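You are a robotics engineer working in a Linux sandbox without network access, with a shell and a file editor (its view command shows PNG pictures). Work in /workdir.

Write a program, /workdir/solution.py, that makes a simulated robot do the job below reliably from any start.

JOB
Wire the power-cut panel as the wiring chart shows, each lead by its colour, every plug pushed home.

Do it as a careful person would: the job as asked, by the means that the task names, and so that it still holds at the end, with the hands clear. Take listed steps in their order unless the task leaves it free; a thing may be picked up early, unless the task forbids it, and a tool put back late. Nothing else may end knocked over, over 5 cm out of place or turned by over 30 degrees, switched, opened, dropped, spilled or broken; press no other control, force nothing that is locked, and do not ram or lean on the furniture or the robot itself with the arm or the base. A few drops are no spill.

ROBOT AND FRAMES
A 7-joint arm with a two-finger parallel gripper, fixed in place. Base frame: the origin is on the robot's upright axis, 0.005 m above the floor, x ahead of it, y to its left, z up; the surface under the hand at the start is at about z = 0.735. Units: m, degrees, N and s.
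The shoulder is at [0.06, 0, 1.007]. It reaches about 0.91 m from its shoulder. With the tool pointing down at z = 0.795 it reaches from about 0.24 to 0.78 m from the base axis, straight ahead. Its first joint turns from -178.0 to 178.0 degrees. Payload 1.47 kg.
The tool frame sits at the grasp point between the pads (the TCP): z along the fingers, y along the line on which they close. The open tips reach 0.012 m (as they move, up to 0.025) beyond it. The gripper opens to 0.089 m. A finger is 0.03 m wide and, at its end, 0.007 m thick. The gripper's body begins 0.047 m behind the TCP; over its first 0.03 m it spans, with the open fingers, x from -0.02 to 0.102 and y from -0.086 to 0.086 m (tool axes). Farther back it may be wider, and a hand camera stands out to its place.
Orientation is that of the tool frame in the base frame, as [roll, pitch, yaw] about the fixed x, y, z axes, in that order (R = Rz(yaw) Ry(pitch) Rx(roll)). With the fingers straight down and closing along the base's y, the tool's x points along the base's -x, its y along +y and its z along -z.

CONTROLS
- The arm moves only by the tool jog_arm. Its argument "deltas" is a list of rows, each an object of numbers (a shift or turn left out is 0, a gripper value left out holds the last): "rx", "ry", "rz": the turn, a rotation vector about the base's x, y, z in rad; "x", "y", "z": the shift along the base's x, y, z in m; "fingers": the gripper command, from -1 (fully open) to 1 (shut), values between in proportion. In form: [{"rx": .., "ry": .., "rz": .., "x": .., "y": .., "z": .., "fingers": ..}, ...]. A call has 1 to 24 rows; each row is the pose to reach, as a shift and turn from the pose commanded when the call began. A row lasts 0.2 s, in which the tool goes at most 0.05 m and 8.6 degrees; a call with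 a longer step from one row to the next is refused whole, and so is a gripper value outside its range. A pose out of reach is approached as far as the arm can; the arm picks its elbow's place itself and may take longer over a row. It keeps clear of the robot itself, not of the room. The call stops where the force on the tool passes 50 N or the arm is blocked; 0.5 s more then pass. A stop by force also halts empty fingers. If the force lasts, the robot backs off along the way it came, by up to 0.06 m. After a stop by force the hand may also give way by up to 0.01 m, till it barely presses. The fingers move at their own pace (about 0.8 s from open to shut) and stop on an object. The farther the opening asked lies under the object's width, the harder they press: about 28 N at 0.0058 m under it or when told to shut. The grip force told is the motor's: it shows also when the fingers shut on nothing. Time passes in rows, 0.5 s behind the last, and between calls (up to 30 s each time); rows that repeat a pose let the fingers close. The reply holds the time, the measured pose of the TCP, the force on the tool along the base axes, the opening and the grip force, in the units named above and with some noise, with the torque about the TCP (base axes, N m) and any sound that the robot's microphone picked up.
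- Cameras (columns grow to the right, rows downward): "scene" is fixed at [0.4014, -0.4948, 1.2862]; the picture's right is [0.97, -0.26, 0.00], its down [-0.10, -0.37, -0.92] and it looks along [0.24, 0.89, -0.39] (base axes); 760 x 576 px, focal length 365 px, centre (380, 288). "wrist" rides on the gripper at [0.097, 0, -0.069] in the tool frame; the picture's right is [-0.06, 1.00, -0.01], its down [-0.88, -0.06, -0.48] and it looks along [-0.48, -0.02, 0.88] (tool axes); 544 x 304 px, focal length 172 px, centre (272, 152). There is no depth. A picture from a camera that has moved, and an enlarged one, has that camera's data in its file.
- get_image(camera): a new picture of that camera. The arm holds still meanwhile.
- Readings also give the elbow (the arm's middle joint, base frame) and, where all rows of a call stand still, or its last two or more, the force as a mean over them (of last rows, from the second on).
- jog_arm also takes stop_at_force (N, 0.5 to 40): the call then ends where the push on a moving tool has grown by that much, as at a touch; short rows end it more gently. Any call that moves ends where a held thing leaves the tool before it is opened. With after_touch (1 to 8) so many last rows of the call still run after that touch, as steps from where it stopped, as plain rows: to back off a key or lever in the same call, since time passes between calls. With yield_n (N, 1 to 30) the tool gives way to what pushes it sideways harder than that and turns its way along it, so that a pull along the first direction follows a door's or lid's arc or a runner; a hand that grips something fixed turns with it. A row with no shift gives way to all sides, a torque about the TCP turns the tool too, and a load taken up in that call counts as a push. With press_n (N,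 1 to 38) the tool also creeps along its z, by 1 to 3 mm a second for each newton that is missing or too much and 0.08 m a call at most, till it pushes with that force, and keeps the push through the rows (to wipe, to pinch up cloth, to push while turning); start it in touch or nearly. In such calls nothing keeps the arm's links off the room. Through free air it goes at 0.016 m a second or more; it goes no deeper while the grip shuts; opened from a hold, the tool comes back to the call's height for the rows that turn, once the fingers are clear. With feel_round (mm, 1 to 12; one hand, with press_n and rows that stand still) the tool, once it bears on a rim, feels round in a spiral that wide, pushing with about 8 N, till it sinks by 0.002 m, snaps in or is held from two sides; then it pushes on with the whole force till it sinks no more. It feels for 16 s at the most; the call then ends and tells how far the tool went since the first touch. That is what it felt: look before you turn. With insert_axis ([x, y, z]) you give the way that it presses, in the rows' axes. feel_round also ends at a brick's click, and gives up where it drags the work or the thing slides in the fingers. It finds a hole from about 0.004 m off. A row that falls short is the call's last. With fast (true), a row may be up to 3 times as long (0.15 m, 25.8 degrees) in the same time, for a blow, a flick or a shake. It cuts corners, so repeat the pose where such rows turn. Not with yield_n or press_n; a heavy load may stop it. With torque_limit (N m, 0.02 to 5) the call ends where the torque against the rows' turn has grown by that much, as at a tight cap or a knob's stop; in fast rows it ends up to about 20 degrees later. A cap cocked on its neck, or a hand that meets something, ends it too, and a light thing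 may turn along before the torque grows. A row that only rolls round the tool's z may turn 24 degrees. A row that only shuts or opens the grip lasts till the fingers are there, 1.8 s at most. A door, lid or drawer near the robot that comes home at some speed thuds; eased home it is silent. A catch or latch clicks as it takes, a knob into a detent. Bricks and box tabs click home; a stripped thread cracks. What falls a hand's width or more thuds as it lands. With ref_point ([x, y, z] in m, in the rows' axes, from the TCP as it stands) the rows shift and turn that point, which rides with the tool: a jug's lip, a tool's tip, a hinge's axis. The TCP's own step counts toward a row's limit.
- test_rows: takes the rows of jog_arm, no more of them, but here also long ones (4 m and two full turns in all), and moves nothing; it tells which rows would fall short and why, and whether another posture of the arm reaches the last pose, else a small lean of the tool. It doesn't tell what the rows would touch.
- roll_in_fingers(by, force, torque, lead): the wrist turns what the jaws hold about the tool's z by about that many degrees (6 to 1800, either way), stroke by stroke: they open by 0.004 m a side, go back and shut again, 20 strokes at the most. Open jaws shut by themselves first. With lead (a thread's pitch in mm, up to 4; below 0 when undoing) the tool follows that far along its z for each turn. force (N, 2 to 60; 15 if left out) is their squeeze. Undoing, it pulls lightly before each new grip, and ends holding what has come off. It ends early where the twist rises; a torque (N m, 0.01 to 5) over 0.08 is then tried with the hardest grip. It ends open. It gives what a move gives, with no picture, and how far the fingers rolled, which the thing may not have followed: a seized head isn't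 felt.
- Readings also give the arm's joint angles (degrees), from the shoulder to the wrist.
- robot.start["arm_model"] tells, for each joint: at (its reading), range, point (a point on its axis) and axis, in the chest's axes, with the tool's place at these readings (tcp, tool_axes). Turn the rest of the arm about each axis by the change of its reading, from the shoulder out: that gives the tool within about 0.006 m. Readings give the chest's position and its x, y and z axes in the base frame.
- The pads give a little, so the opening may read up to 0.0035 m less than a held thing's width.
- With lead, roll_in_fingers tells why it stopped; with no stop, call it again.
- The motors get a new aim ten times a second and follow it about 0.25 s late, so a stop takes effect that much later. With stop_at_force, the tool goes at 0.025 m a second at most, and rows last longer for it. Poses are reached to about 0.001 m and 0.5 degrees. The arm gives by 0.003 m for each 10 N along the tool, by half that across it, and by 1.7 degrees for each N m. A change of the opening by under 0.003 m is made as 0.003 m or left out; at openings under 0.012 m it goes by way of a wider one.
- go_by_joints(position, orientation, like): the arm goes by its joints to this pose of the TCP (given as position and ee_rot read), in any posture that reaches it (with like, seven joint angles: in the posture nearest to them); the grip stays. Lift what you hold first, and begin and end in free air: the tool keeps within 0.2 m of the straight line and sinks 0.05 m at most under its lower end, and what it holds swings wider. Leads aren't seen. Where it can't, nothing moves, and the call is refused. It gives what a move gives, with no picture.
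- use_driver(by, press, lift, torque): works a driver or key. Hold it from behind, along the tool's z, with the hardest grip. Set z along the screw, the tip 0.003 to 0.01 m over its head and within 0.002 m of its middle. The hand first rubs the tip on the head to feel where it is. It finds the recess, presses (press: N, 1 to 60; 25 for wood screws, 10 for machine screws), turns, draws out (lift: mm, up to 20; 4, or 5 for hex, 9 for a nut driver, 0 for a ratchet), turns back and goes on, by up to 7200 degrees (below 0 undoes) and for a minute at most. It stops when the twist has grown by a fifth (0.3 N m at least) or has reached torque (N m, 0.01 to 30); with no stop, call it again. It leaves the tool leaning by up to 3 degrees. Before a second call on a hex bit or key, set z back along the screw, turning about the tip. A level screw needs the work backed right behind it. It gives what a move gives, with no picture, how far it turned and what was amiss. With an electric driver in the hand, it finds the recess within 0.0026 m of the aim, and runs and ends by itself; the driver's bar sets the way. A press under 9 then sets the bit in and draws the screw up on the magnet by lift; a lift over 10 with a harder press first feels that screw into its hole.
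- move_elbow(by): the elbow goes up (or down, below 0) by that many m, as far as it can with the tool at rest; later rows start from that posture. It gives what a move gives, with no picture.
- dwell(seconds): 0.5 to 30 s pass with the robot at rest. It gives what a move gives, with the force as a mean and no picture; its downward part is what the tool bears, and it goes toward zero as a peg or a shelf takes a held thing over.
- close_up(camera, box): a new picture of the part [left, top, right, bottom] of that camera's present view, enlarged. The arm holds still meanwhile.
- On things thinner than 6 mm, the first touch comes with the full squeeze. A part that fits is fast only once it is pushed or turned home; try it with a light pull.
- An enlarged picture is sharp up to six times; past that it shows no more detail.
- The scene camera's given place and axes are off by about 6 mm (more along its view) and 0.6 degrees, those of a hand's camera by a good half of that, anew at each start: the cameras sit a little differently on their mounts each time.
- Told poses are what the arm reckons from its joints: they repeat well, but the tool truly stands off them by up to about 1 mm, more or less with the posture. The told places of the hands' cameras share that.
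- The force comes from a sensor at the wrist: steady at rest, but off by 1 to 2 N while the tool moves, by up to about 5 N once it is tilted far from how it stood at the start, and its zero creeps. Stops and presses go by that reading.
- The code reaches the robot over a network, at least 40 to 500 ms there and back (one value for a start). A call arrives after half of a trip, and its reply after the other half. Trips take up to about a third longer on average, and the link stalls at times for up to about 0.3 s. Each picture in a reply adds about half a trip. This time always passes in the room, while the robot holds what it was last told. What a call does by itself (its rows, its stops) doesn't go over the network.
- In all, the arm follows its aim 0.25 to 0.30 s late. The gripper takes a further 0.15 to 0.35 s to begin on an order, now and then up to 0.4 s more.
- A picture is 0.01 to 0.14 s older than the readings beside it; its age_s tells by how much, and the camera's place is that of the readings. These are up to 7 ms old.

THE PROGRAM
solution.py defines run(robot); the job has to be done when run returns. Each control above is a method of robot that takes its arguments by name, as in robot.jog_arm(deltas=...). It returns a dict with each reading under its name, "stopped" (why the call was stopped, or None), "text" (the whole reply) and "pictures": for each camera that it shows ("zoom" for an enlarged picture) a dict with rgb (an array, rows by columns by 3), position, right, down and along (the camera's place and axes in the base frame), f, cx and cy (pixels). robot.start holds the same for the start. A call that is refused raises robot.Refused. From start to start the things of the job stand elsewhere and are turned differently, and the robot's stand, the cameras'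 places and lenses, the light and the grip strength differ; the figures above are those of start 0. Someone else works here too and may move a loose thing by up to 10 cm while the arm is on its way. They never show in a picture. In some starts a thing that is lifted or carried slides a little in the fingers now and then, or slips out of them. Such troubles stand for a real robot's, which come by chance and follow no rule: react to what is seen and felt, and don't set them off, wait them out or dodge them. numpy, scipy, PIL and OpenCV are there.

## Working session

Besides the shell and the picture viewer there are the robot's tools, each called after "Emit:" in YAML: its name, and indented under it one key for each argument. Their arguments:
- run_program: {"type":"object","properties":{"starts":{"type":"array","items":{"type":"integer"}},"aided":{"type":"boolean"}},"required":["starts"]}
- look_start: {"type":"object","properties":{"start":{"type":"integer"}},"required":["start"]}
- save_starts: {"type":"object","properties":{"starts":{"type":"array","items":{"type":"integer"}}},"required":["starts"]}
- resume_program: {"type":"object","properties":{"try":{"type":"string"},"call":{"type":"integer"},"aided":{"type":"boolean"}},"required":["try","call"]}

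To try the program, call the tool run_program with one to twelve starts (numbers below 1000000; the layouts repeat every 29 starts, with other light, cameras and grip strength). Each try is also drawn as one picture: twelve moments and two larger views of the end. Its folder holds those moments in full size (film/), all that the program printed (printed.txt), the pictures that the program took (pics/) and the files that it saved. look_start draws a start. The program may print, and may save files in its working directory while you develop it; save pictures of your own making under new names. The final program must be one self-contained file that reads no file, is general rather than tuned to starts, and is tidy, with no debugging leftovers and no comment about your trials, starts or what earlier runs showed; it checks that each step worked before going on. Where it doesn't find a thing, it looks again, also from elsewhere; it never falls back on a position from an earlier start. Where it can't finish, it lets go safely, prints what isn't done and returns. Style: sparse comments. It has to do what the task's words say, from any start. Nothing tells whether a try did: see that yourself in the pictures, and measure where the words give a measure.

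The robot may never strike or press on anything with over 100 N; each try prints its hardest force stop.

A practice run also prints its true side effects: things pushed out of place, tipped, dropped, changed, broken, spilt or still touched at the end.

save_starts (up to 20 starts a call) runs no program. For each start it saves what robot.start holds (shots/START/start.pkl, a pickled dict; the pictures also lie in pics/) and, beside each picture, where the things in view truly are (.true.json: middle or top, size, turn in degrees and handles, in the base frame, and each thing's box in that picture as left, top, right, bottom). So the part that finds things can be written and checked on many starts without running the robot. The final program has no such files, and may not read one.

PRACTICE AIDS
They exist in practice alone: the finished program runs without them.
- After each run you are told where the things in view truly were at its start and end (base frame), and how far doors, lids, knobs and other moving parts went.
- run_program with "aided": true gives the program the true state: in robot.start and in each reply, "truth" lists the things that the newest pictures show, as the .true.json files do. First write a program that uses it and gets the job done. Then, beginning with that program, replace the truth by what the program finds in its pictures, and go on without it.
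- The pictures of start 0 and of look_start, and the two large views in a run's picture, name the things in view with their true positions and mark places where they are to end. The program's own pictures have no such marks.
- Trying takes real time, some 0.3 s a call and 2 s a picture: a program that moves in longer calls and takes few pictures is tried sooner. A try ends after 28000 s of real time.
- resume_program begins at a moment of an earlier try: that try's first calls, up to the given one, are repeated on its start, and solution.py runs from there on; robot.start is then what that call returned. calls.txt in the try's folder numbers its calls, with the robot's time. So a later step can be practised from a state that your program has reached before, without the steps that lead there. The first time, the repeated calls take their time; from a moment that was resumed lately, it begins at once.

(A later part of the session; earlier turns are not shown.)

```bash
cd /workdir && ls && cat build.sh && wc -l src/*.py && cat src/a_base.py
```

```text
ba1.py
build.sh
cal0.npy
dev.py
exp_base.py
g1.py
held.pkl
lg.sh
lib.py
mp.py
paths.pkl
pics
runs
shots
sock.pkl
solution.py
src
src_015
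start0
t1.py
t10.py
t11.py
t12.py
t13.py
t14.py
t15.py
t16.py
t17.py
t18.py
t2.py
t3.py
t4.py
t5.py
t6.py
t7.py
t8.py
t9.py
tools_ov.py
#!/bin/bash
cd /workdir; cat src/[a-y]_*.py > lib.py
if [ "$1" = dev ]; then cat lib.py src/z_main.py src/z_dev.py $2 > solution.py; else cat lib.py ${1:-src/z_main.py} > solution.py; fi
python -c "import solution"
  214 src/a_base.py
  212 src/b_panel.py
  159 src/c_leads.py
   41 src/d_hand.py
  231 src/e_cords.py
  213 src/f_job.py
   21 src/z_collect.py
  107 src/z_dev.py
   59 src/z_exp1.py
   43 src/z_exp2.py
   18 src/z_exp3.py
   13 src/z_main.py
 1331 total
"""Wires the power-cut panel: six leads, each plug pushed home in the socket that the chart names.

Once the panel is found, all work is done in its frame: x along the row of sockets, y into the
devices, z up from the table, with the origin under the leftmost socket.
"""
from collections import namedtuple
from functools import cache
from itertools import islice, product

import cv2
import numpy as np
from scipy import ndimage, sparse
from scipy.optimize import least_squares
from scipy.spatial.distance import cdist
from scipy.spatial.transform import Rotation

MM = 0.001
X, Y, Z = np.eye(3)
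SURFACE = 0.735
FULL_OPENING = 0.0888

Kind = namedtuple("Kind", "width height tip rim")
BARREL = Kind(12 * MM, 12 * MM, 10 * MM, (7.2 * MM, 7.2 * MM))
LAN = Kind(15 * MM, 13 * MM, 13 * MM, (14 * MM, 10.2 * MM))
USB = Kind(17 * MM, 10 * MM, 9 * MM, (14 * MM, 6.3 * MM))
BODY = 28 * MM

# The sockets from left to right, with their kind and nominal distance from the first.
SOCKETS = {
    "terminal POWER": (BARREL, 0.0), "terminal LAN": (LAN, 0.050),
    "router WAN": (LAN, 0.131), "router LAN 1": (LAN, 0.174), "router LAN 2": (LAN, 0.216),
    "router POWER": (BARREL, 0.259),
    "battery 9 V": (BARREL, 0.334), "battery 12 V": (BARREL, 0.377), "battery 24 V": (BARREL, 0.420),
    "battery USB": (USB, 0.463), "battery LIGHT": (BARREL, 0.506),
    "phone POWER": (BARREL, 0.592), "phone LAN": (LAN, 0.648),
}
CHART = {
    "red": ("terminal POWER", "battery 9 V"),
    "black": ("router POWER", "battery 12 V"),
    "yellow": ("terminal LAN", "router WAN"),
    "blue": ("router LAN 2", "phone LAN"),
    "white": ("battery USB", "phone POWER"),
    "green": ("battery LIGHT",),
}
COLOUR = {socket: colour for colour, sockets in CHART.items() for socket in sockets}
SOCKET_HEIGHT = 0.0345
# The strip of table before the panel.
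STRIP = np.array([[-0.075, -0.2], [0.88, -0.004]])


class GiveUp(Exception):
    pass


def heading(yaw):
    return np.array([np.cos(np.radians(yaw)), np.sin(np.radians(yaw)), 0.0])


def wrap(angle):
    return (angle + 180) % 360 - 180


def turned(yaw, pitch=0.0, roll=0.0):
    """Axes whose x has this heading and rises by pitch."""
    return Rotation.from_euler("ZYX", [yaw, -pitch, roll], degrees=True).as_matrix()


def hand_axes(yaw, lean, roll=0.0):
    """Fingers down and leaning toward the heading, with the camera on that side."""
    return turned(yaw, 0, roll) @ turned(0, lean, 180)


def lattice(origin, across, columns, along, rows):
    return origin + columns[None, :, None] * across + rows[:, None, None] * along


class View:
    """A picture with its camera."""

    def __init__(self, picture):
        self.rgb = np.asarray(picture["rgb"], np.float32)
        self.pos = np.array(picture["position"], float)
        self.axes = Rotation.from_matrix(np.transpose([picture[k] for k in ("right", "down", "along")])).as_matrix()
        self.f = picture["f"]
        self.centre = np.array([picture["cx"], picture["cy"]]) - 0.5

    def correct(self, error):
        self.pos = self.pos + self.axes @ error[:3]
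        self.axes = self.axes @ Rotation.from_rotvec(error[3:]).as_matrix()
        return self

    def reframe(self, origin, axes):
        self.pos, self.axes = axes.T @ (self.pos - origin), axes.T @ self.axes
        return self

    def project(self, points):
        local = (points - self.pos) @ self.axes
        return self.centre + self.f * local[..., :2] / np.maximum(local[..., 2:], 1e-3)

    def sample(self, points, image=None):
        """The image at a 2-D array of points; NaN outside the picture."""
        pixels = np.clip(self.project(points), -9, 9999).astype(np.float32)
        return cv2.remap(self.rgb if image is None else image, pixels, None, cv2.INTER_LINEAR,
                         borderMode=cv2.BORDER_CONSTANT, borderValue=(np.nan,) * 4)


class Arm:
    """The robot's moves, readings and wrist pictures, in a frame of our choice."""

    def __init__(self, robot):
        self.robot = robot
        self.reply = robot.start
        self.origin, self.frame = np.zeros(3), np.eye(3)
        self.camera = View(robot.start["pictures"]["wrist"]).reframe(self.pos, self.axes)
        self.camera_error = np.zeros(6)
        self.reframe(SURFACE * Z)

    def reframe(self, origin, yaw=0.0):
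        self.origin, self.frame = self.origin + self.frame @ origin, self.frame @ turned(yaw)

    @property
    def pos(self):
        return self.frame.T @ (self.reply["position"] - self.origin)

    @property
    def axes(self):
        return self.frame.T @ Rotation.from_euler("xyz", self.reply["ee_rot"], degrees=True).as_matrix()

    @property
    def shoulder(self):
        return self.frame.T @ (self.reply["chest position"] + np.array(self.robot.start["arm_model"]["point"][0]) - self.origin)

    @property
    def force(self):
        return self.frame.T @ self.reply.get("mean force", self.reply["wrist_force"])

    @property
    def torque(self):
        return self.frame.T @ self.reply["torque"]

    @property
    def opening(self):
        return self.reply["opening"]

    @property
    def angles(self):
        """Yaw (-90 to 270, so that the wrist never winds past the robot), lean and roll."""
        yaw, roll, lean = Rotation.from_matrix(self.axes @ turned(0, 0, 180)).as_euler("ZXY", degrees=True)
        return np.array([90 + wrap(yaw - 90), -lean, roll])

    def jog(self, steps, opening=None, **options):
        """Runs rows given as (shift, turn) six-vectors; tells whether they ran to their end."""
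        rows = []
        for step in steps:
            values = np.r_[self.frame @ step[:3], self.frame @ step[3:]]
            rows.append(dict(zip(("x", "y", "z", "rx", "ry", "rz"), map(float, values))))
            if opening is not None:
                rows[-1]["fingers"] = float(np.clip(1 - 2 * opening / FULL_OPENING, -1, 1))
        self.reply = self.robot.jog_arm(deltas=rows, **options)
        return not self.reply["stopped"]

    def shift(self, by, step=0.03, settle=0, **options):
        count = int(np.clip(np.ceil(np.linalg.norm(by) / step), 1, 24 - settle))
        return self.jog([np.r_[by * min(1, (i + 1) / count), 0, 0, 0] for i in range(count + settle)], **options)

    def fingers(self, opening):
        self.shift(np.zeros(3), settle=4, opening=opening)

    def move(self, pos, yaw, lean, roll=0.0, step=0.04, settle=0, **options):
        start, angles = self.pos, self.angles
        swing = np.array([90 + wrap(yaw - 90), lean, roll]) - angles
        count = int(max(np.linalg.norm(pos - start) / step, np.linalg.norm(swing) / 7)) + 1
        parts = np.minimum(1, np.arange(1, count + settle + 1) / count)
        for chunk in np.array_split(parts, (len(parts) + 23) // 24):
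            here, axes = self.pos, self.axes
            steps = [np.r_[start + part * (pos - start) - here,
                           Rotation.from_matrix(hand_axes(*(angles + part * swing)) @ axes.T).as_rotvec()]
                     for part in chunk]
            if not self.jog(steps, **options) or np.linalg.norm(here + steps[-1][:3] - self.pos) > 8 * MM:
                return False
        return True

    def camera_to(self, pos, yaw, lean, **options):
        pos = pos - hand_axes(yaw, lean) @ self.camera.pos
        if not self.move(pos, yaw, lean, settle=1, **options):
            self.unwind(pos, yaw, lean)

    def unwind(self, pos, yaw, lean):
        """Goes to a pose in free air in the plain posture: elbow up, wrist near its middle."""
        target = self.origin + self.frame @ pos
        toward = target - self.reply["chest position"]
        orientation = Rotation.from_matrix(self.frame @ hand_axes(yaw, lean)).as_euler("xyz", degrees=True)
        posture = [float(np.degrees(np.arctan2(toward[1], toward[0]))), 0, 0, 110, 0, 50, 0]
        try:
            self.reply = self.robot.go_by_joints(position=target.tolist(), orientation=orientation.tolist(),
                                                 like=posture)
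        except self.robot.Refused:
            self.move(pos, yaw, lean)

    def look(self, at=None, zoom=1.0):
        if at is None:
            picture = self.robot.get_image(camera="wrist")["pictures"]["wrist"]
        else:
            size = np.array(self.camera.rgb.shape[1::-1])
            half = size / (2 * zoom)
            middle = np.clip(self.camera.project(self.axes.T @ (at - self.pos)), half, size - half)
            box = np.r_[middle - half, middle + half].tolist()
            picture = self.robot.close_up(camera="wrist", box=box)["pictures"]["zoom"]
        return View(picture).correct(self.camera_error).reframe(self.origin, self.frame)

    def zoom_for(self, span, distance):
        return float(np.clip(self.camera.rgb.shape[1] * distance / (span * self.camera.f), 1, 6))
```

```bash
cd /workdir && cat src/b_panel.py
```

```text
# ---------------------------------------------------------------- the panel

def spot_panel(view, yaws):
    """Best match of the row white - black - warm-coloured - grey that faces the base: score, origin, yaw."""
    cell = 0.005
    red, least, grey = view.rgb[..., 0], view.rgb[..., 1:].min(2), view.rgb.mean(2)
    warm = np.clip(((red - least) / (red + 25) - 0.15) / 0.25, 0, 1) * (red > view.rgb[..., 1])
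    image = np.dstack([warm, np.log(grey + 15)]).astype(np.float32)
    columns, rows = np.arange(-0.9, 0.9, cell), np.arange(0.25, 1.05, cell)
    best = (-1.0, None, None)
    for yaw in yaws:
        points = lattice(0.06 * Z, heading(yaw), columns, heading(yaw + 90), rows)
        top = view.sample(points, image)
        seen = np.isfinite(top[..., 0]).astype(np.float32)
        top = np.dstack([np.nan_to_num(top), seen])

        def patch(x, y, length, depth):
            mean = cv2.blur(top, (int(length / cell) | 1, int(depth / cell) | 1), borderType=cv2.BORDER_CONSTANT)
            mean = np.roll(mean, (-round(y / cell), -round(x / cell)), (0, 1))
            return np.where(mean[..., 2:] > 0.5, mean[..., :2] / np.maximum(mean[..., 2:], 0.5), np.nan)

        terminal, router = patch(0.025, 0.04, 0.10, 0.07), patch(0.195, 0.05, 0.17, 0.09)
        battery, phone = patch(0.42, 0.05, 0.22, 0.10), patch(0.62, 0.05, 0.11, 0.09)
        around = (patch(0.42, -0.04, 0.22, 0.05) + np.nan_to_num(patch(0.42, 0.135, 0.22, 0.05))) / 2
        colour = battery[..., 0] - (router[..., 0] + phone[..., 0] + around[..., 0]) / 2
        shade = np.clip(terminal[..., 1] - router[..., 1], 0, 1.5)
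        score = np.nan_to_num(colour * shade)
        if score.max() > best[0]:
            best = (score.max(), points.reshape(-1, 3)[score.argmax()] * [1, 1, 0], yaw)
    return best


def edge_heading(view, middle, yaw):
    """The heading near yaw along which the panel's long edges run."""
    def sharpness(angle):
        points = lattice(middle + 0.05 * Z, heading(angle), np.arange(-0.33, 0.33, 0.003),
                         heading(angle + 90), np.arange(-0.05, 0.1, 0.001))
        return (np.nansum(np.diff(np.log(view.sample(points) + 15), axis=0), axis=1) ** 2).sum()

    return max(yaw + np.arange(-14, 14, 0.25), key=sharpness)


def panel_guesses(arm):
    """Rough places of the panel, each confirmed from above; the hand looks round if the first fails."""
    def views():
        yield View(arm.robot.start["pictures"]["scene"]).reframe(arm.origin, arm.frame)
        first = np.degrees(np.arctan2(*arm.robot.start["position"][1::-1]))
        for turn in (0, 40, 80, -40):
            arm.unwind(0.42 * heading(first + turn) + 0.33 * Z, first + turn, 15)
            yield arm.look()

    for view in views():
        score, origin, yaw = spot_panel(view, np.arange(-180, 180, 4.0))
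        if score > 0.3:
            arm.unwind(origin + turned(yaw) @ [0.33, -0.12, 0.3], yaw + 90, 28)
            above = arm.look()
            _, origin, yaw = spot_panel(above, yaw + np.arange(-24, 24, 2.0))
            score, origin, yaw = spot_panel(above, [edge_heading(above, origin + 0.33 * heading(yaw), yaw)])
            if score > 0.5:
                yield origin, yaw


def scan_panel(arm):
    """Pictures of the print and the sockets, with the hand turned three ways."""
    views = []
    stations = np.linspace(0.03, 0.62, 6)
    for yaw, lean, places in ((5, 22, stations), (90, 25, (0.46, 0.2)), (175, 3, stations)):
        for x in places:
            arm.camera_to(np.array([x, -0.13, 0.195]) + 0.055 * heading(yaw), yaw, lean, opening=0.014)
            views.append(arm.look(np.array([x, 0.012, 0.045]), arm.zoom_for(0.34, 0.16)))
    return views


def match_print(views):
    """Features on the devices' tops that two views share: the views' numbers and the rays in each."""
    cell, sift, found = 0.5 * MM, cv2.SIFT_create(contrastThreshold=0.02), []
    corner = np.array([-0.06, 0.075, 0.057])
    points = lattice(corner, X, np.arange(0, 0.78, cell), -Y, np.arange(0, 0.11, cell))
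    for view in views:
        grey = view.sample(points).mean(2)
        inside = cv2.erode(np.isfinite(grey).astype(np.uint8), np.ones((15, 15)))
        keys, looks = sift.detectAndCompute(np.nan_to_num(grey).astype(np.uint8), inside)
        places = corner + (np.reshape([key.pt for key in keys], (-1, 2)) - 0.25) @ [X, -Y] * cell
        found.append((places, looks, (places - view.pos) @ view.axes))
    pairs, rays = [], []
    for i, (places, looks, ray) in enumerate(found):
        for j, (places2, looks2, ray2) in enumerate(found[:i]):
            if min(len(places), len(places2)) < 2:
                continue
            good = [m for m, second in cv2.BFMatcher().knnMatch(looks, looks2, 2)
                    if m.distance < 0.7 * second.distance
                    and np.linalg.norm(places[m.queryIdx] - places2[m.trainIdx]) < 0.04]
            for m in sorted(good, key=lambda m: m.distance)[:40] if len(good) > 11 else []:
                pairs.append((i, j))
                rays.append((ray[m.queryIdx], ray2[m.trainIdx]))
    return np.array(pairs), np.array(rays)


def calibrate(views):
    """Finds how the camera truly sits on the hand and corrects the views. Gives that error and the print's points."""
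    pairs, rays = match_print(views)
    if len(pairs) < 150:
        return None, None
    places, axes = np.array([v.pos for v in views]), np.array([v.axes for v in views])
    spread = np.r_[[4 * MM] * 3, [0.007] * 3, [0.25 * MM] * places.size]

    def meet(unknown):
        error = unknown * spread
        eyes = (places + axes @ error[:3] + error[6:].reshape(-1, 3))[pairs]
        lines = np.einsum("nkij,nkj->nki", (axes @ Rotation.from_rotvec(error[3:6]).as_matrix())[pairs], rays)
        normal, base = np.cross(lines[:, 0], lines[:, 1]), eyes[:, 1] - eyes[:, 0]
        size = np.linalg.norm(normal, axis=1)
        reach = (np.cross(base, lines[:, 1]) * normal).sum(1) / size ** 2
        return (base * normal).sum(1) / size, eyes[:, 0] + reach[:, None] * lines[:, 0]

    unknown = np.zeros(len(spread))
    for noise in (3 * MM, 0.8 * MM, 0.25 * MM):
        unknown = least_squares(lambda u: np.r_[np.arctan(meet(u)[0] / noise), u], unknown, max_nfev=40).x
    error, (miss, points) = unknown * spread, meet(unknown)
    for view, sag in zip(views, error[6:].reshape(-1, 3)):
        view.correct(error[:6]).pos += sag
    return error[:6], points[abs(miss) < 0.3 * MM]


def rim_strength(face, kind, cell):
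    """How much the face, a log-brightness picture, looks like a dark hole in a light rim on all four sides."""
    half = np.array(kind.rim) / 2
    x, z = np.meshgrid(*[np.arange(-n, n + 1) * cell for n in (half / cell).astype(int) + 5])
    if kind is BARREL:
        outside, upright = np.hypot(x, z) - half[0], abs(x) > abs(z)
    else:
        outside, upright = np.maximum(abs(x) - half[0], abs(z) - half[1]), abs(x) - half[0] > abs(z) - half[1]
    rim, hole = np.exp(-(outside / (0.45 * MM)) ** 2), np.exp(-((outside + 1.3 * MM) / (0.45 * MM)) ** 2)
    sides = [upright & (x < 0), upright & (x > 0), ~upright & (z < 0), ~upright & (z > 0)]
    steps = [cv2.filter2D(face, -1, rim * side / rim[side].sum() - hole * side / hole[side].sum()) for side in sides]
    return np.prod(np.maximum(steps, 0), 0) ** 0.25


def nearest_point(eyes, through):
    """The point nearest to all these lines, and how far each passes from it."""
    lines = (through - eyes) / np.linalg.norm(through - eyes, axis=1)[:, None]
    across = np.eye(3) - lines[:, :, None] * lines[:, None]
    point = np.linalg.solve(across.sum(0), np.einsum("nij,nj->i", across, eyes))
    return point, np.linalg.norm(np.einsum("nij,nj->ni", across, point - eyes), axis=1)


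def find_sockets(views, print_points):
    """Triangulates the sockets that at least two views show."""
    cell = 0.25 * MM
    top = np.median(print_points[print_points[:, 0] < 0.27, 2])
    front = np.percentile(print_points[print_points[:, 2] > top - 2 * MM, 1], 5) - 8 * MM
    points = lattice(np.array([0, front, top - 0.0185]), X, np.arange(-0.06, 0.72, cell), Z, np.arange(-0.016, 0.016, cell))
    maps = {kind: [] for kind in (BARREL, LAN, USB)}
    for view in views:
        face = np.log(view.sample(points).mean(2) + 20)
        inside = cv2.erode(np.isfinite(face).astype(np.uint8), np.ones((49, 69)), borderValue=0)
        for kind in maps:
            maps[kind].append(inside * rim_strength(np.nan_to_num(face), kind, cell))
    xs = points[0, :, 0]
    along = {kind: ndimage.gaussian_filter1d(np.max(maps[kind], axis=(0, 1)) ** 2, 3 * MM / cell) for kind in maps}
    fits = [(shift, scale) for shift in np.arange(-0.04, 0.04, MM) for scale in np.arange(0.93, 1.07, 0.004)]
    shift, scale = max(fits, key=lambda f: sum(np.interp(f[0] + f[1] * x, xs, along[kind]) ** 0.5
                                               for kind, x in SOCKETS.values()))
    sockets = {}
    for name, (kind, x) in SOCKETS.items():
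        window = abs(xs - shift - scale * x) < 0.012
        peaks = np.array([m[:, window].max() for m in maps[kind]])
        spots = np.array([points[:, window].reshape(-1, 3)[m[:, window].argmax()] for m in maps[kind]])
        use = list(np.flatnonzero(peaks > max(0.03, 0.3 * peaks.max())))
        while len(use) > 1 and name not in sockets:
            point, miss = nearest_point(np.array([views[i].pos for i in use]), spots[use])
            if miss.max() < 0.7 * MM:
                sockets[name] = point
            use.pop(miss.argmax())
    return sockets


def fit_row(found):
    """All sockets on the straight row through those found: its origin, its yaw, and their places from there."""
    nominal = np.array([[1, SOCKETS[name][1]] for name in found])
    places = np.array(list(found.values()))
    line = least_squares(lambda u: (nominal @ u.reshape(2, 3) - places).ravel(),
                         np.linalg.lstsq(nominal, places, rcond=None)[0].ravel(), loss="cauchy", f_scale=0.3 * MM)
    origin, along = line.x.reshape(2, 3)
    yaw = np.degrees(np.arctan2(along[1], along[0]))
    sockets = {}
    for name, (_, x) in SOCKETS.items():
        sockets[name] = x * along @ turned(yaw)
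        off = (found.get(name, origin + x * along) - origin) @ turned(yaw) - sockets[name]
        if np.linalg.norm(off[1:]) < MM:
            sockets[name] += off[0] * X
    return origin, yaw, sockets


def locate_panel(arm):
    """Puts the arm in the panel's frame and gives the places of the sockets."""
    for origin, yaw in panel_guesses(arm):
        room = arm.origin, arm.frame
        arm.reframe(origin, yaw)
        views = scan_panel(arm)
        error, print_points = calibrate(views)
        found = {} if error is None else find_sockets(views, print_points)
        if len(found) > len(SOCKETS) / 2:
            origin, yaw, sockets = fit_row(found)
            arm.camera_error = error
            arm.reframe(origin - SOCKET_HEIGHT * Z, yaw)
            return {name: place + SOCKET_HEIGHT * Z for name, place in sockets.items()}
        arm.shift(0.15 * Z)
        arm.origin, arm.frame = room
    raise GiveUp("the panel was not found")
```

```bash
cd /workdir && cat src/c_leads.py
```

```text
# ---------------------------------------------------------------- the leads

Plug = namedtuple("Plug", "colour pos yaw width score")
# Each colour against the table: its hue, the hue's leeway, and its strength.
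TINTS = {"red": (6, 25, 0.65), "yellow": (48, 25, 0.65), "green": (125, 40, 0.3), "blue": (-137, 40, 0.4)}


def ramp(value, low, high):
    return np.clip((value - low) / (high - low), 0, 1)


def on_table(points, margin=0.0):
    return ((points[..., :2] > STRIP[0] + margin) & (points[..., :2] < STRIP[1] - margin)).all(-1)


def colour_masks(contrast):
    """How much each pixel looks like each lead, from 0 to 1."""
    def scaled(amount, strength, low, high):
        return ramp(amount / np.maximum(strength, ndimage.maximum_filter(cv2.blur(amount, (7, 7)), 21)), low, high)

    light = contrast.mean(2)
    chroma = contrast @ np.exp(2j * np.pi * np.arange(3) / 3)
    plain = ramp(abs(chroma), 0.32, 0.22)
    masks = {"white": plain * ramp(light, 0.05, 0.22), "black": scaled(-plain * light, 0.85, 0.58, 0.82)}
    for colour, (hue, leeway, strength) in TINTS.items():
        off = abs(wrap(np.angle(chroma, deg=True) - hue))
        masks[colour] = scaled(abs(chroma) * ramp(off, leeway, 0.65 * leeway), strength, 0.35, 0.8)
    return masks


def against_table(view, points):
    """The view's log ratio to the bare table, whose shading is followed smoothly."""
    log = np.log(view.sample(points) + 12)
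    coarse, where = np.nan_to_num(log[::4, ::4]), points[::4, ::4]
    bare = coarse.any(2) & on_table(where)
    if not bare.any():
        return np.zeros_like(log)
    table = np.median(coarse[bare], 0)
    for _ in range(3):
        weight = (bare * np.exp(-((coarse - table) ** 2).sum(2) / 0.04))[..., None]
        table = table + (ndimage.gaussian_filter(weight * (coarse - table), (2.5, 9, 0))
                         / (ndimage.gaussian_filter(weight, (2.5, 9, 0)) + 0.01))
    return np.nan_to_num(log - cv2.resize(table, log.shape[1::-1]))


class TableMap:
    """The leads in a part of the table, seen from above, a millimetre to the cell."""

    def __init__(self, views, low, high):
        self.corner = np.array([low[0], low[1], 8 * MM])
        points = lattice(self.corner, X, np.arange(0, high[0] - low[0], MM), Y, np.arange(0, high[1] - low[1], MM))
        offsets = abs(np.array([points[0, :, 0] - view.pos[0] for view in views]))
        contrast = np.zeros(points.shape)
        for view, offset in zip(views, offsets):
            own = offset == offsets.min(0)
            wider = ndimage.maximum_filter1d(own, 61)
            contrast[:, own] = against_table(view, points[:, wider])[:, own[wider]]
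        contrast[points[..., 1] > -2 * MM] = 0
        self.points, self.contrast = points, contrast
        self.bare = cv2.blur(ramp(np.linalg.norm(contrast, axis=2), 0.5, 0.25), (41, 41))
        self.masks = {colour: cv2.GaussianBlur(mask, None, 0.7) for colour, mask in colour_masks(contrast).items()}

    def read(self, mask, poses, along, across):
        """The mask at points given along and across each of the poses (x, y, yaw)."""
        poses = np.reshape(poses, (-1, 3))
        spots = (poses[:, :1] + 1j * poses[:, 1:2] - complex(*self.corner[:2])
                 + np.exp(1j * np.radians(poses[:, 2:])) * np.add.outer(along, 1j * np.array(across)).ravel()) / MM
        values = ndimage.map_coordinates(mask, [spots.imag, spots.real], order=1)
        return values.reshape(len(poses), len(along), len(across))

    def likeness(self, colour, poses, width):
        """How well a plug's body, with the cord behind it, fits at each pose."""
        def mean(along, across):
            return self.read(self.masks[colour], poses, np.multiply(along, MM), np.multiply(across, MM)).mean((1, 2))

        length, cord = np.linspace(-12, 12, 7), np.arange(18, 32, 4)
        inner, outer = width / 2 / MM - 1.5, width / 2 / MM + 1.5
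        corners = [-inner, inner]
        signs = [mean(length, [inner]) - mean(length, [outer]), mean(length, [-inner]) - mean(length, [-outer]),
                 mean([12.5], corners) - mean([16], corners), mean([-12.5], corners) - mean([-16], corners),
                 mean(-cord, [0]) - mean(cord, [0]), ramp(self.read(self.bare, poses, [0], [0]).ravel(), 0.05, 0.3)]
        return np.prod(np.maximum(signs, 0.01), 0) ** 0.2

    def fit(self, colour, pose, width):
        for size in (2, 1, 1, 0.5, 0.25):
            poses = pose + size * np.mgrid[-1:2, -1:2, -1:2].reshape(3, -1).T * [MM, MM, 3]
            scores = self.likeness(colour, poses, width)
            pose = poses[scores.argmax()]
        return Plug(colour, np.r_[pose[:2], 0], 90 + wrap(pose[2] - 90), width, scores.max())

    def plugs(self, colour):
        """The plugs of a colour, the clearest first."""
        mask = self.masks[colour]
        spots = self.points[::2, ::2][(cv2.blur(mask, (9, 9)) - cv2.blur(mask, (35, 35)))[::2, ::2] > 0.25]
        poses = np.array([(x, y, yaw) for x, y, _ in spots for yaw in range(0, 360, 12)]).reshape(-1, 3)
        widths = {SOCKETS[socket][0].width for socket in CHART[colour]}
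        scores = np.max([self.likeness(colour, poses, width) for width in widths], 0)
        found = []
        while len(found) < 5 and (scores > 0.25).any():
            pose = poses[scores.argmax()]
            found.append(max((self.fit(colour, pose, width) for width in widths), key=lambda plug: plug.score))
            scores[np.linalg.norm(poses[:, :2] - pose[:2], axis=1) < 0.02] = 0
        return sorted((plug for plug in found if plug.score > 0.45), key=lambda plug: -plug.score)

    def follow(self, colour, start, end=None):
        """The way of a cord from one point to another, or else to where it is last seen."""
        own, points = cv2.GaussianBlur(self.masks[colour], None, 1)[::2, ::2], self.points[::2, ::2]
        if colour in ("black", "white"):
            own = own * np.where(on_table(points, -4 * MM), 1, 0.3)
        hidden = 0.35 * np.minimum(1, self.others(colour)[::2, ::2]) * on_table(points, 0.012)
        cost, index = (1 / (np.maximum(own, hidden) ** 2 + 0.02)).ravel(), np.arange(own.size).reshape(own.shape)
        links = [(index[:, :-1], index[:, 1:], 1), (index[:-1], index[1:], 1),
                 (index[:-1, :-1], index[1:, 1:], 1.41), (index[:-1, 1:], index[1:, :-1], 1.41)]
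        graph = sum(sparse.csr_matrix((size * (cost[a] + cost[b]).ravel() / 2, (a.ravel(), b.ravel())), (own.size,) * 2)
                    for a, b, size in links)
        points = points.reshape(-1, 3) * [1, 1, 0]
        effort, previous = sparse.csgraph.dijkstra(graph, False, cdist([start], points).argmin(), True)
        if end is None:
            seen = np.flatnonzero(own.ravel() > 0.5)
            seen = np.r_[effort.argmin(), seen[effort[seen].argsort()]]
            way = [seen[np.r_[np.diff(effort[seen]) > 400, True].argmax()]]
        else:
            way = [cdist([end], points).argmin()]
        while previous[way[-1]] >= 0:
            way.append(previous[way[-1]])
        return points[way[::-1]]

    def others(self, colour):
        return cv2.blur(sum(mask for name, mask in self.masks.items() if name != colour), (3, 3))

    def covered(self, plug):
        """Whether another cord runs over the plug."""
        pose, along, across = [*plug.pos[:2], plug.yaw], np.arange(-26, 32) * MM, np.arange(-9, 10, 3) * MM
        return any(self.read(mask, pose, along, across).max(1).min() > 0.5
                   for colour, mask in self.masks.items() if colour != plug.colour)

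    def runs_under(self, path, colour):
        """Which points of a lead's path have a cord of this colour over them."""
        fine = spaced(path, MM)
        over = fine[self.read(self.masks[colour], fine, [0], [0]).ravel() > 0.55]
        return (cdist(path, over) < LINK).any(1)


def plug_gap(view, place, kind, colour):
    """How far a plug stands out from being home in the socket at this place; None if there is no plug."""
    if colour in TINTS:
        tint = np.cos(np.radians(TINTS[colour][0] - np.arange(0, 360, 120)))
    else:
        tint = np.full(3, 0.5 if colour == "white" else -0.5)
    out, half = np.arange(10, 45, 0.25) * MM, kind.width / 2
    across = np.array([-half - 3 * MM, 1.5 * MM - half, half - 1.5 * MM, half + 3 * MM])
    left, *shoulders, right = np.log(view.sample(lattice(place, -Y, out, X, across)) + 12) @ tint
    body = ndimage.gaussian_filter1d(np.mean(shoulders, 0), 2)
    front = out < 0.026
    plug, beside = np.median(body[front]), np.median((left + right)[front]) / 2
    gap = out[np.r_[(body < (plug + beside) / 2)[:-1] & ~front[:-1], True].argmax()] - BODY
    return gap if plug - beside > 0.12 and gap < kind.tip else None
```

```bash
cd /workdir && cat src/d_hand.py src/e_cords.py
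```

```text
# ---------------------------------------------------------------- room for the hand

Grip = namedtuple("Grip", "pos yaw lean roll opening")
LEANS = (8, 14, 20, 26, 32)


def grip_at(spot, yaw, lean, opening, roll=0.0):
    """The hand over a spot, with its lowest corner at the spot's height and the fingers' toe 12 mm ahead."""
    axes = hand_axes(yaw, lean, roll)
    tips = spot + (0.012 - 0.015 * np.cos(np.radians(lean))) * heading(yaw)
    tips += abs(axes[2]) @ [0.015, opening / 2 + 0.007, 0] * Z
    return Grip(tips - 0.025 * axes[:, 2], 90 + wrap(yaw - 90), lean, roll, opening)


def block(low, high):
    """Points that fill a box."""
    spans = [np.linspace(a, b, int(np.ceil((b - a) / 0.008)) + 1) for a, b in zip(low, high)]
    return np.stack(np.meshgrid(*spans), -1).reshape(-1, 3)


# The board's edge, the faces of the devices, the handset, and the lamp.
PANEL = np.vstack([block((-0.055, -0.002, 0), (0.805, -0.002, 0.015)), block((-0.037, 0, 0.015), (0.285, 0, 0.052)),
                   block((0.305, 0, 0.015), (0.535, 0, 0.064)), block((0.56, 0, 0.015), (0.68, 0, 0.055)),
                   block((0.56, 0.06, 0.085), (0.68, 0.06, 0.085)), block((0.735, 0.022, 0.09), (0.79, 0.05, 0.12))])


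def hand_fits(grip, obstacles, margin=2 * MM):
    ahead, aside, down = ((obstacles - grip.pos) @ hand_axes(*grip[1:4])).T
    up = (0.025 - down) / MM
    side = grip.opening / 2 + MM * np.interp(up, [6, 7, 40, 50, 57, 70], [7, 15, 15, 24, 34, 41])
    front = np.where(up < 68, 0.015, 0.115)
    return not ((up > -1) & (abs(aside) < side + margin) & (ahead > -0.015 - margin) & (ahead < front + margin)).any()


def in_reach(arm, grip):
    shoulder = arm.shoulder - grip.pos
    x, y, z = shoulder @ hand_axes(*grip[1:4])
    outward = np.degrees(np.arctan2(-shoulder[1], -shoulder[0]))
    return np.hypot(z + 0.247, np.hypot(x, y) - 0.076) < 0.632 and abs(grip.yaw - outward) < 168


# ---------------------------------------------------------------- how the cords lie

LINK = 0.01
LAMP = Plug("green", np.array([0.755, 0.02, 0.0]), 110, 0, 1)


def spaced(points, step=LINK):
    run = np.r_[0, np.cumsum(np.linalg.norm(np.diff(points, axis=0), axis=1))]
    marks = np.linspace(0, run[-1], max(8, round(run[-1] / step) + 1))
    return np.transpose([np.interp(marks, run, values) for values in points.T])


def bearing(vector):
    return 90 + wrap(np.degrees(np.arctan2(vector[1], vector[0])) - 90)


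def from_plug(socket, path):
    """A lead's path, turned so that it begins at the plug for this socket (or turned back)."""
    return path[::-1] if CHART[COLOUR[socket]].index(socket) else path


def plug_on(socket, path):
    return Plug(COLOUR[socket], path[0], bearing(path[0] - path[2]), SOCKETS[socket][0].width, 0)


def swing(path, pos, turn, fixed, lifted):
    """A cord's path once its first point is carried to pos and turned: a stiff rod that drags on the table."""
    points = path @ [1, 1j, 0]
    size, angles = abs(np.diff(points)).mean(), np.unwrap(np.angle(np.diff(points)))
    count, start, first = len(angles), points[0], angles[0]
    bend = np.diff(np.eye(count), axis=0) * np.r_[1.7, 0.7, [0.3] * (count - 5), 0.7, 1.7][:, None]
    kinks = 0.75 * bend @ angles
    drag = (ramp(size * np.arange(count), lifted - 0.05, lifted + 0.05) + 0.02) * np.r_[[1] * (count - 3), 4, 4, 4]
    for part in np.r_[np.linspace(0, 1, 9)[1:], 1]:
        head, before = start + part * (complex(*pos[:2]) - start), points[1:]
        weights = np.sqrt(drag)
        for _ in range(2):
            if fixed:
                weights[-2:] = 30
            links = size * np.exp(1j * angles)
            slopes, lag = weights[:, None] * np.tri(count) * 1j * links, weights * (before - head - np.cumsum(links))
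            terms = np.vstack([slopes.real, slopes.imag, bend, 10 * np.eye(1, count)])
            wanted = np.r_[lag.real, lag.imag, kinks - bend @ angles, 10 * (first + part * np.radians(turn) - angles[0])]
            angles = angles + np.linalg.solve(terms.T @ terms, terms.T @ wanted)
            points = head + np.r_[0, np.cumsum(size * np.exp(1j * angles))]
            weights = np.sqrt(drag * LINK / (abs(points[1:] - before) + 2 * MM))
    return np.c_[points.real, points.imag, np.zeros(len(points))]


def clearance(path, other):
    """The distance from the plug at a path's start to another lead."""
    return cdist(path[0] + np.outer([-1, 0, 1, 2], path[0] - path[1]), other).min()


def pull_at(crossings, final):
    """How far these crossings are pulled along when their lead takes its final path."""
    return cdist(crossings, final).min(1).max(initial=0)


class Layout:
    """Where the plugs and cords lie, as one survey shows them, and what can be done from there."""

    def __init__(self, arm, sockets, filled, views):
        self.arm, self.sockets, self.filled = arm, sockets, frozenset(filled)
        self.table = TableMap(views, (-0.12, -0.25), (0.91, 0))
        self.loose, self.paths = {}, {}
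        for colour in CHART:
            self.find_lead(colour)
        self.shape = cache(self.shape)
        self.clash, self.awkward, self.remaining = cache(self.clash), cache(self.awkward), cache(self.remaining)

    def seat(self, socket):
        return Plug(COLOUR[socket], self.sockets[socket] * [1, 1, 0] - BODY / 2 * Y, 90, 0, 1)

    def loose_plugs(self, table, colour):
        seats = [self.seat(socket).pos for socket in CHART[colour] if socket in self.filled]
        return [plug for plug in table.plugs(colour)
                if not any(np.linalg.norm(plug.pos - pos) < 0.025 and abs(plug.yaw % 180 - 90) < 30 for pos in seats)]

    def find_lead(self, colour):
        """Pairs a lead's plugs with its sockets and follows its cord; a hidden plug is taken to be where that ends."""
        table, sockets = self.table, CHART[colour]
        empty = [socket for socket in sockets if socket not in self.filled]
        plugs = [plug for plug in self.loose_plugs(table, colour)[:len(empty)] if plug.score > 0.52] if empty else []
        plugs.sort(key=lambda plug: (-plug.width, plug.pos[0]))
        found = dict(zip(empty[::-1] if len(plugs) == 1 and plugs[0].yaw < 90 else empty, plugs))
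        ends = ([found.get(socket) if socket in empty else self.seat(socket) for socket in sockets] + [LAMP])[:2]
        tails = [end.pos - 0.024 * heading(end.yaw) for end in ends if end]
        if not tails:
            strongest = cv2.blur(table.masks[colour] * on_table(table.points), (7, 7)).argmax()
            tails = [table.follow(colour, table.points.reshape(-1, 3)[strongest])[-1]]
        way = table.follow(colour, *tails)
        if not ends[0] and (ends[1] or way[0, 0] > way[-1, 0]):
            way = way[::-1]
        way = np.vstack([(ends[0].pos if ends[0] else way[0]), way, (ends[1].pos if ends[1] else way[-1])])
        self.paths[colour] = spaced(ndimage.gaussian_filter1d(spaced(way, 2 * MM), 2, axis=0, mode="nearest"))
        for socket in empty:
            self.loose[socket] = found.get(socket) or plug_on(socket, self.path(socket))

    def path(self, socket):
        return from_plug(socket, self.paths[COLOUR[socket]])

    def held_ends(self, colour, done=()):
        return ([socket in self.filled or socket in done for socket in CHART[colour]] + [True])[:2]

    def obstacles(self, spare, cords=True):
        """Points of the panel, of the plugs but one, and of the cords where they stand off the table."""
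        parts = [PANEL] + [self.sockets[socket] + block((-0.008, -0.03, 0), (0.008, 0, 0.007)) for socket in self.filled]
        for socket, plug in self.loose.items():
            if socket != spare:
                half = plug.width / 2
                parts.append(plug.pos + block((-0.014, -half, 0.012), (0.018, half, 0.012)) @ turned(plug.yaw).T)
        for socket in self.filled if cords else ():
            arch = self.path(socket)[2:11]
            parts.append(arch + np.outer(np.linspace(SOCKET_HEIGHT, 0.02, len(arch)), Z))
        return np.vstack(parts)

    def plug_grip(self, plug, socket, obstacles, height=1.3 * MM):
        """A grip on the plug that also serves at its socket, or None."""
        for lean in LEANS:
            grip = grip_at(plug.pos + height * Z, plug.yaw, lean, plug.width + 7 * MM)
            at_socket = grip_at(self.sockets[socket], 90, lean, 0)
            if in_reach(self.arm, grip) and in_reach(self.arm, at_socket) and hand_fits(grip, obstacles):
                return grip
        return None

    def pinned(self, socket):
        """Whether the plug's way to its socket would thread it through a finished lead."""
        path, final = self.path(socket), self.shape(COLOUR[socket], (socket,))
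        return any(pull_at(path[self.table.runs_under(path, colour)], final) > 0.05
                   for colour in CHART if all(self.held_ends(colour)))

    # ---- the order of work

    def shape(self, colour, done):
        """A lead's path once these plugs of it are put in."""
        if not done:
            return self.paths[colour]
        socket = done[-1]
        path = from_plug(socket, self.shape(colour, done[:-1]))
        turn, fixed = 90 - plug_on(socket, path).yaw, any(self.held_ends(colour, done[:-1]))
        return from_plug(socket, swing(path, self.seat(socket).pos, turn, fixed, 0.25))

    def place_cost(self, socket, path, obstacles):
        plug = plug_on(socket, path)
        overhang = np.maximum(STRIP[0] - plug.pos[:2], plug.pos[0] - STRIP[1, 0]).max()
        return (self.plug_grip(plug, socket, obstacles) is None) + 3 * ramp(overhang, -0.025, 0.015)

    def tangle_cost(self, path, final, other, held):
        """How much another lead, held at so many ends, hinders taking the plug at the path's start."""
        pull = pull_at(path[cdist(path, other).min(1) < 0.8 * LINK], final)
        return ((0.4, 0.9, 1.2)[held] * ramp(clearance(path, other), 0.04, 0.01)
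                + (0.1, 0.5, 1.2)[held] * ramp(pull, 0.03, 0.07))

    def awkward(self, socket, own):
        return self.place_cost(socket, from_plug(socket, self.shape(COLOUR[socket], own)), PANEL)

    def clash(self, socket, own, colour, done):
        path, final = from_plug(socket, self.shape(COLOUR[socket], own)), self.shape(COLOUR[socket], (*own, socket))
        return self.tangle_cost(path, final, self.shape(colour, done), sum(self.held_ends(colour, done)))

    def cost(self, socket, done=frozenset()):
        """The least trouble to the end of the job, if this plug comes next after those."""
        states = {colour: tuple(s for s in CHART[colour] if s in done) for colour in CHART}
        own = states.pop(COLOUR[socket])
        trouble = self.awkward(socket, own) + sum(self.clash(socket, own, *state) for state in states.items())
        return trouble * (1 + 0.02 * len(done)) + self.remaining(done | {socket})

    def remaining(self, done):
        return min((self.cost(socket, done) for socket in self.loose if socket not in done), default=0)

    # ---- laying a plug clear

    def lead_grips(self, socket, tried, strict):
        """Grips on a plug or its cord that were not tried before, from the plug on, each with its link's number."""
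        plug, path, table = self.loose[socket], self.path(socket), self.table
        others, obstacles = table.others(plug.colour), self.obstacles(socket, strict)
        free_links = len(path) - (14 if any(self.held_ends(plug.colour)) else 5)
        last = -3
        for link in [0, *range(4, free_links)]:
            if link == 0:
                if not plug.score or table.read(others, [*plug.pos[:2], plug.yaw], np.arange(-16, 13) * MM, [0]).max() > 0.5:
                    continue
                spot, yaw, opening = plug.pos + 2 * MM * Z, plug.yaw, plug.width + 6 * MM
                tilts = (0, 0), (14, 0), (0, 14), (0, -14), (28, 0)
            else:
                spot, yaw, opening = path[link] + 0.5 * MM * Z, bearing(path[link - 1] - path[link + 1]), 0.013
                tilts = (0, 0), (14, 0), (28, 0)
                crowd = table.read(others, [*spot[:2], yaw], np.arange(-15, 16, 2) * MM, np.arange(-13, 14, 2) * MM)
                if (crowd.max() if strict else crowd[0, :, 6:8].max()) > 0.45 or link < last + 3:
                    continue
            for (lean, roll), turn in product(tilts, (0, 180)):
                grip = grip_at(spot + 3 * MM * heading(yaw + turn), yaw + turn, lean, opening, roll)
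                if (in_reach(self.arm, grip) and hand_fits(grip, obstacles)
                        and all(np.linalg.norm(grip.pos - pos) > 0.015 for pos in tried)):
                    last = link
                    yield link, grip
                    break

    def clearing_move(self, socket, tried, strict=True):
        """The grip, and where to take it, that leaves the plug easiest to pick up; None if there is none."""
        colour, path, obstacles = COLOUR[socket], self.path(socket), self.obstacles(socket, strict)
        fixed, final, moves = any(self.held_ends(colour)), self.shape(colour, (socket,)), []
        standing = obstacles[obstacles[:, 2] > 0.014]
        for link, grip in islice(self.lead_grips(socket, tried), 4):
            for way, distance, turn in product(range(0, 360, 30), (0.03, 0.06, 0.1, 0.14), (0, 35, -35)):
                shift = distance * heading(way)
                sweep = [grip._replace(pos=grip.pos + part * shift, yaw=grip.yaw + part * turn) for part in (0.3, 0.6, 1)]
                there = sweep[-1]
                taut = fixed and np.linalg.norm(path[link] + shift - path[-3]) > (len(path) - link - 4) * LINK
                if (taut or not on_table(there.pos, 0.01) or abs(there.yaw - 90) > 180 or not in_reach(self.arm, there)
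                        or not hand_fits(there, obstacles) or not all(hand_fits(pose, standing) for pose in sweep)):
                    continue
                front = (path[:link + 1] - path[link]) @ turned(turn).T + path[link] + shift
                if link > 7:
                    front = swing(path[link::-1], front[-1], turn, False, 0.08)[::-1]
                laid = np.vstack([front, swing(path[link:], front[-1], turn, fixed, 0.08)[1:]])
                bent = (np.diff(laid, 2, axis=0) ** 2).sum() / LINK ** 2
                cost = 2 * self.place_cost(socket, laid, obstacles) + 0.5 * ramp(laid[0, 1], -0.08, -0.04)
                cost += 2 * distance + 0.015 * link + 0.005 * grip.lean + 0.5 * bent
                cost += 0.5 * ramp(abs(plug_on(socket, laid).yaw - 90), 90, 160)
                cost += 3 * link * max(0, shift @ (path[max(link - 1, 0)] - path[link + 1]) / (2 * LINK))
                cost += 2 * (not fixed and not on_table(laid[-1], 0.015))
                cost += sum(self.tangle_cost(laid, final, other, max(1, sum(self.held_ends(name))))
                            for name, other in self.paths.items() if name != colour)
                moves.append((cost, grip, there, laid))
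        if moves:
            return min(moves, key=lambda move: move[0])[1:]
        return self.clearing_move(socket, tried[-1:], False) if strict else None
```

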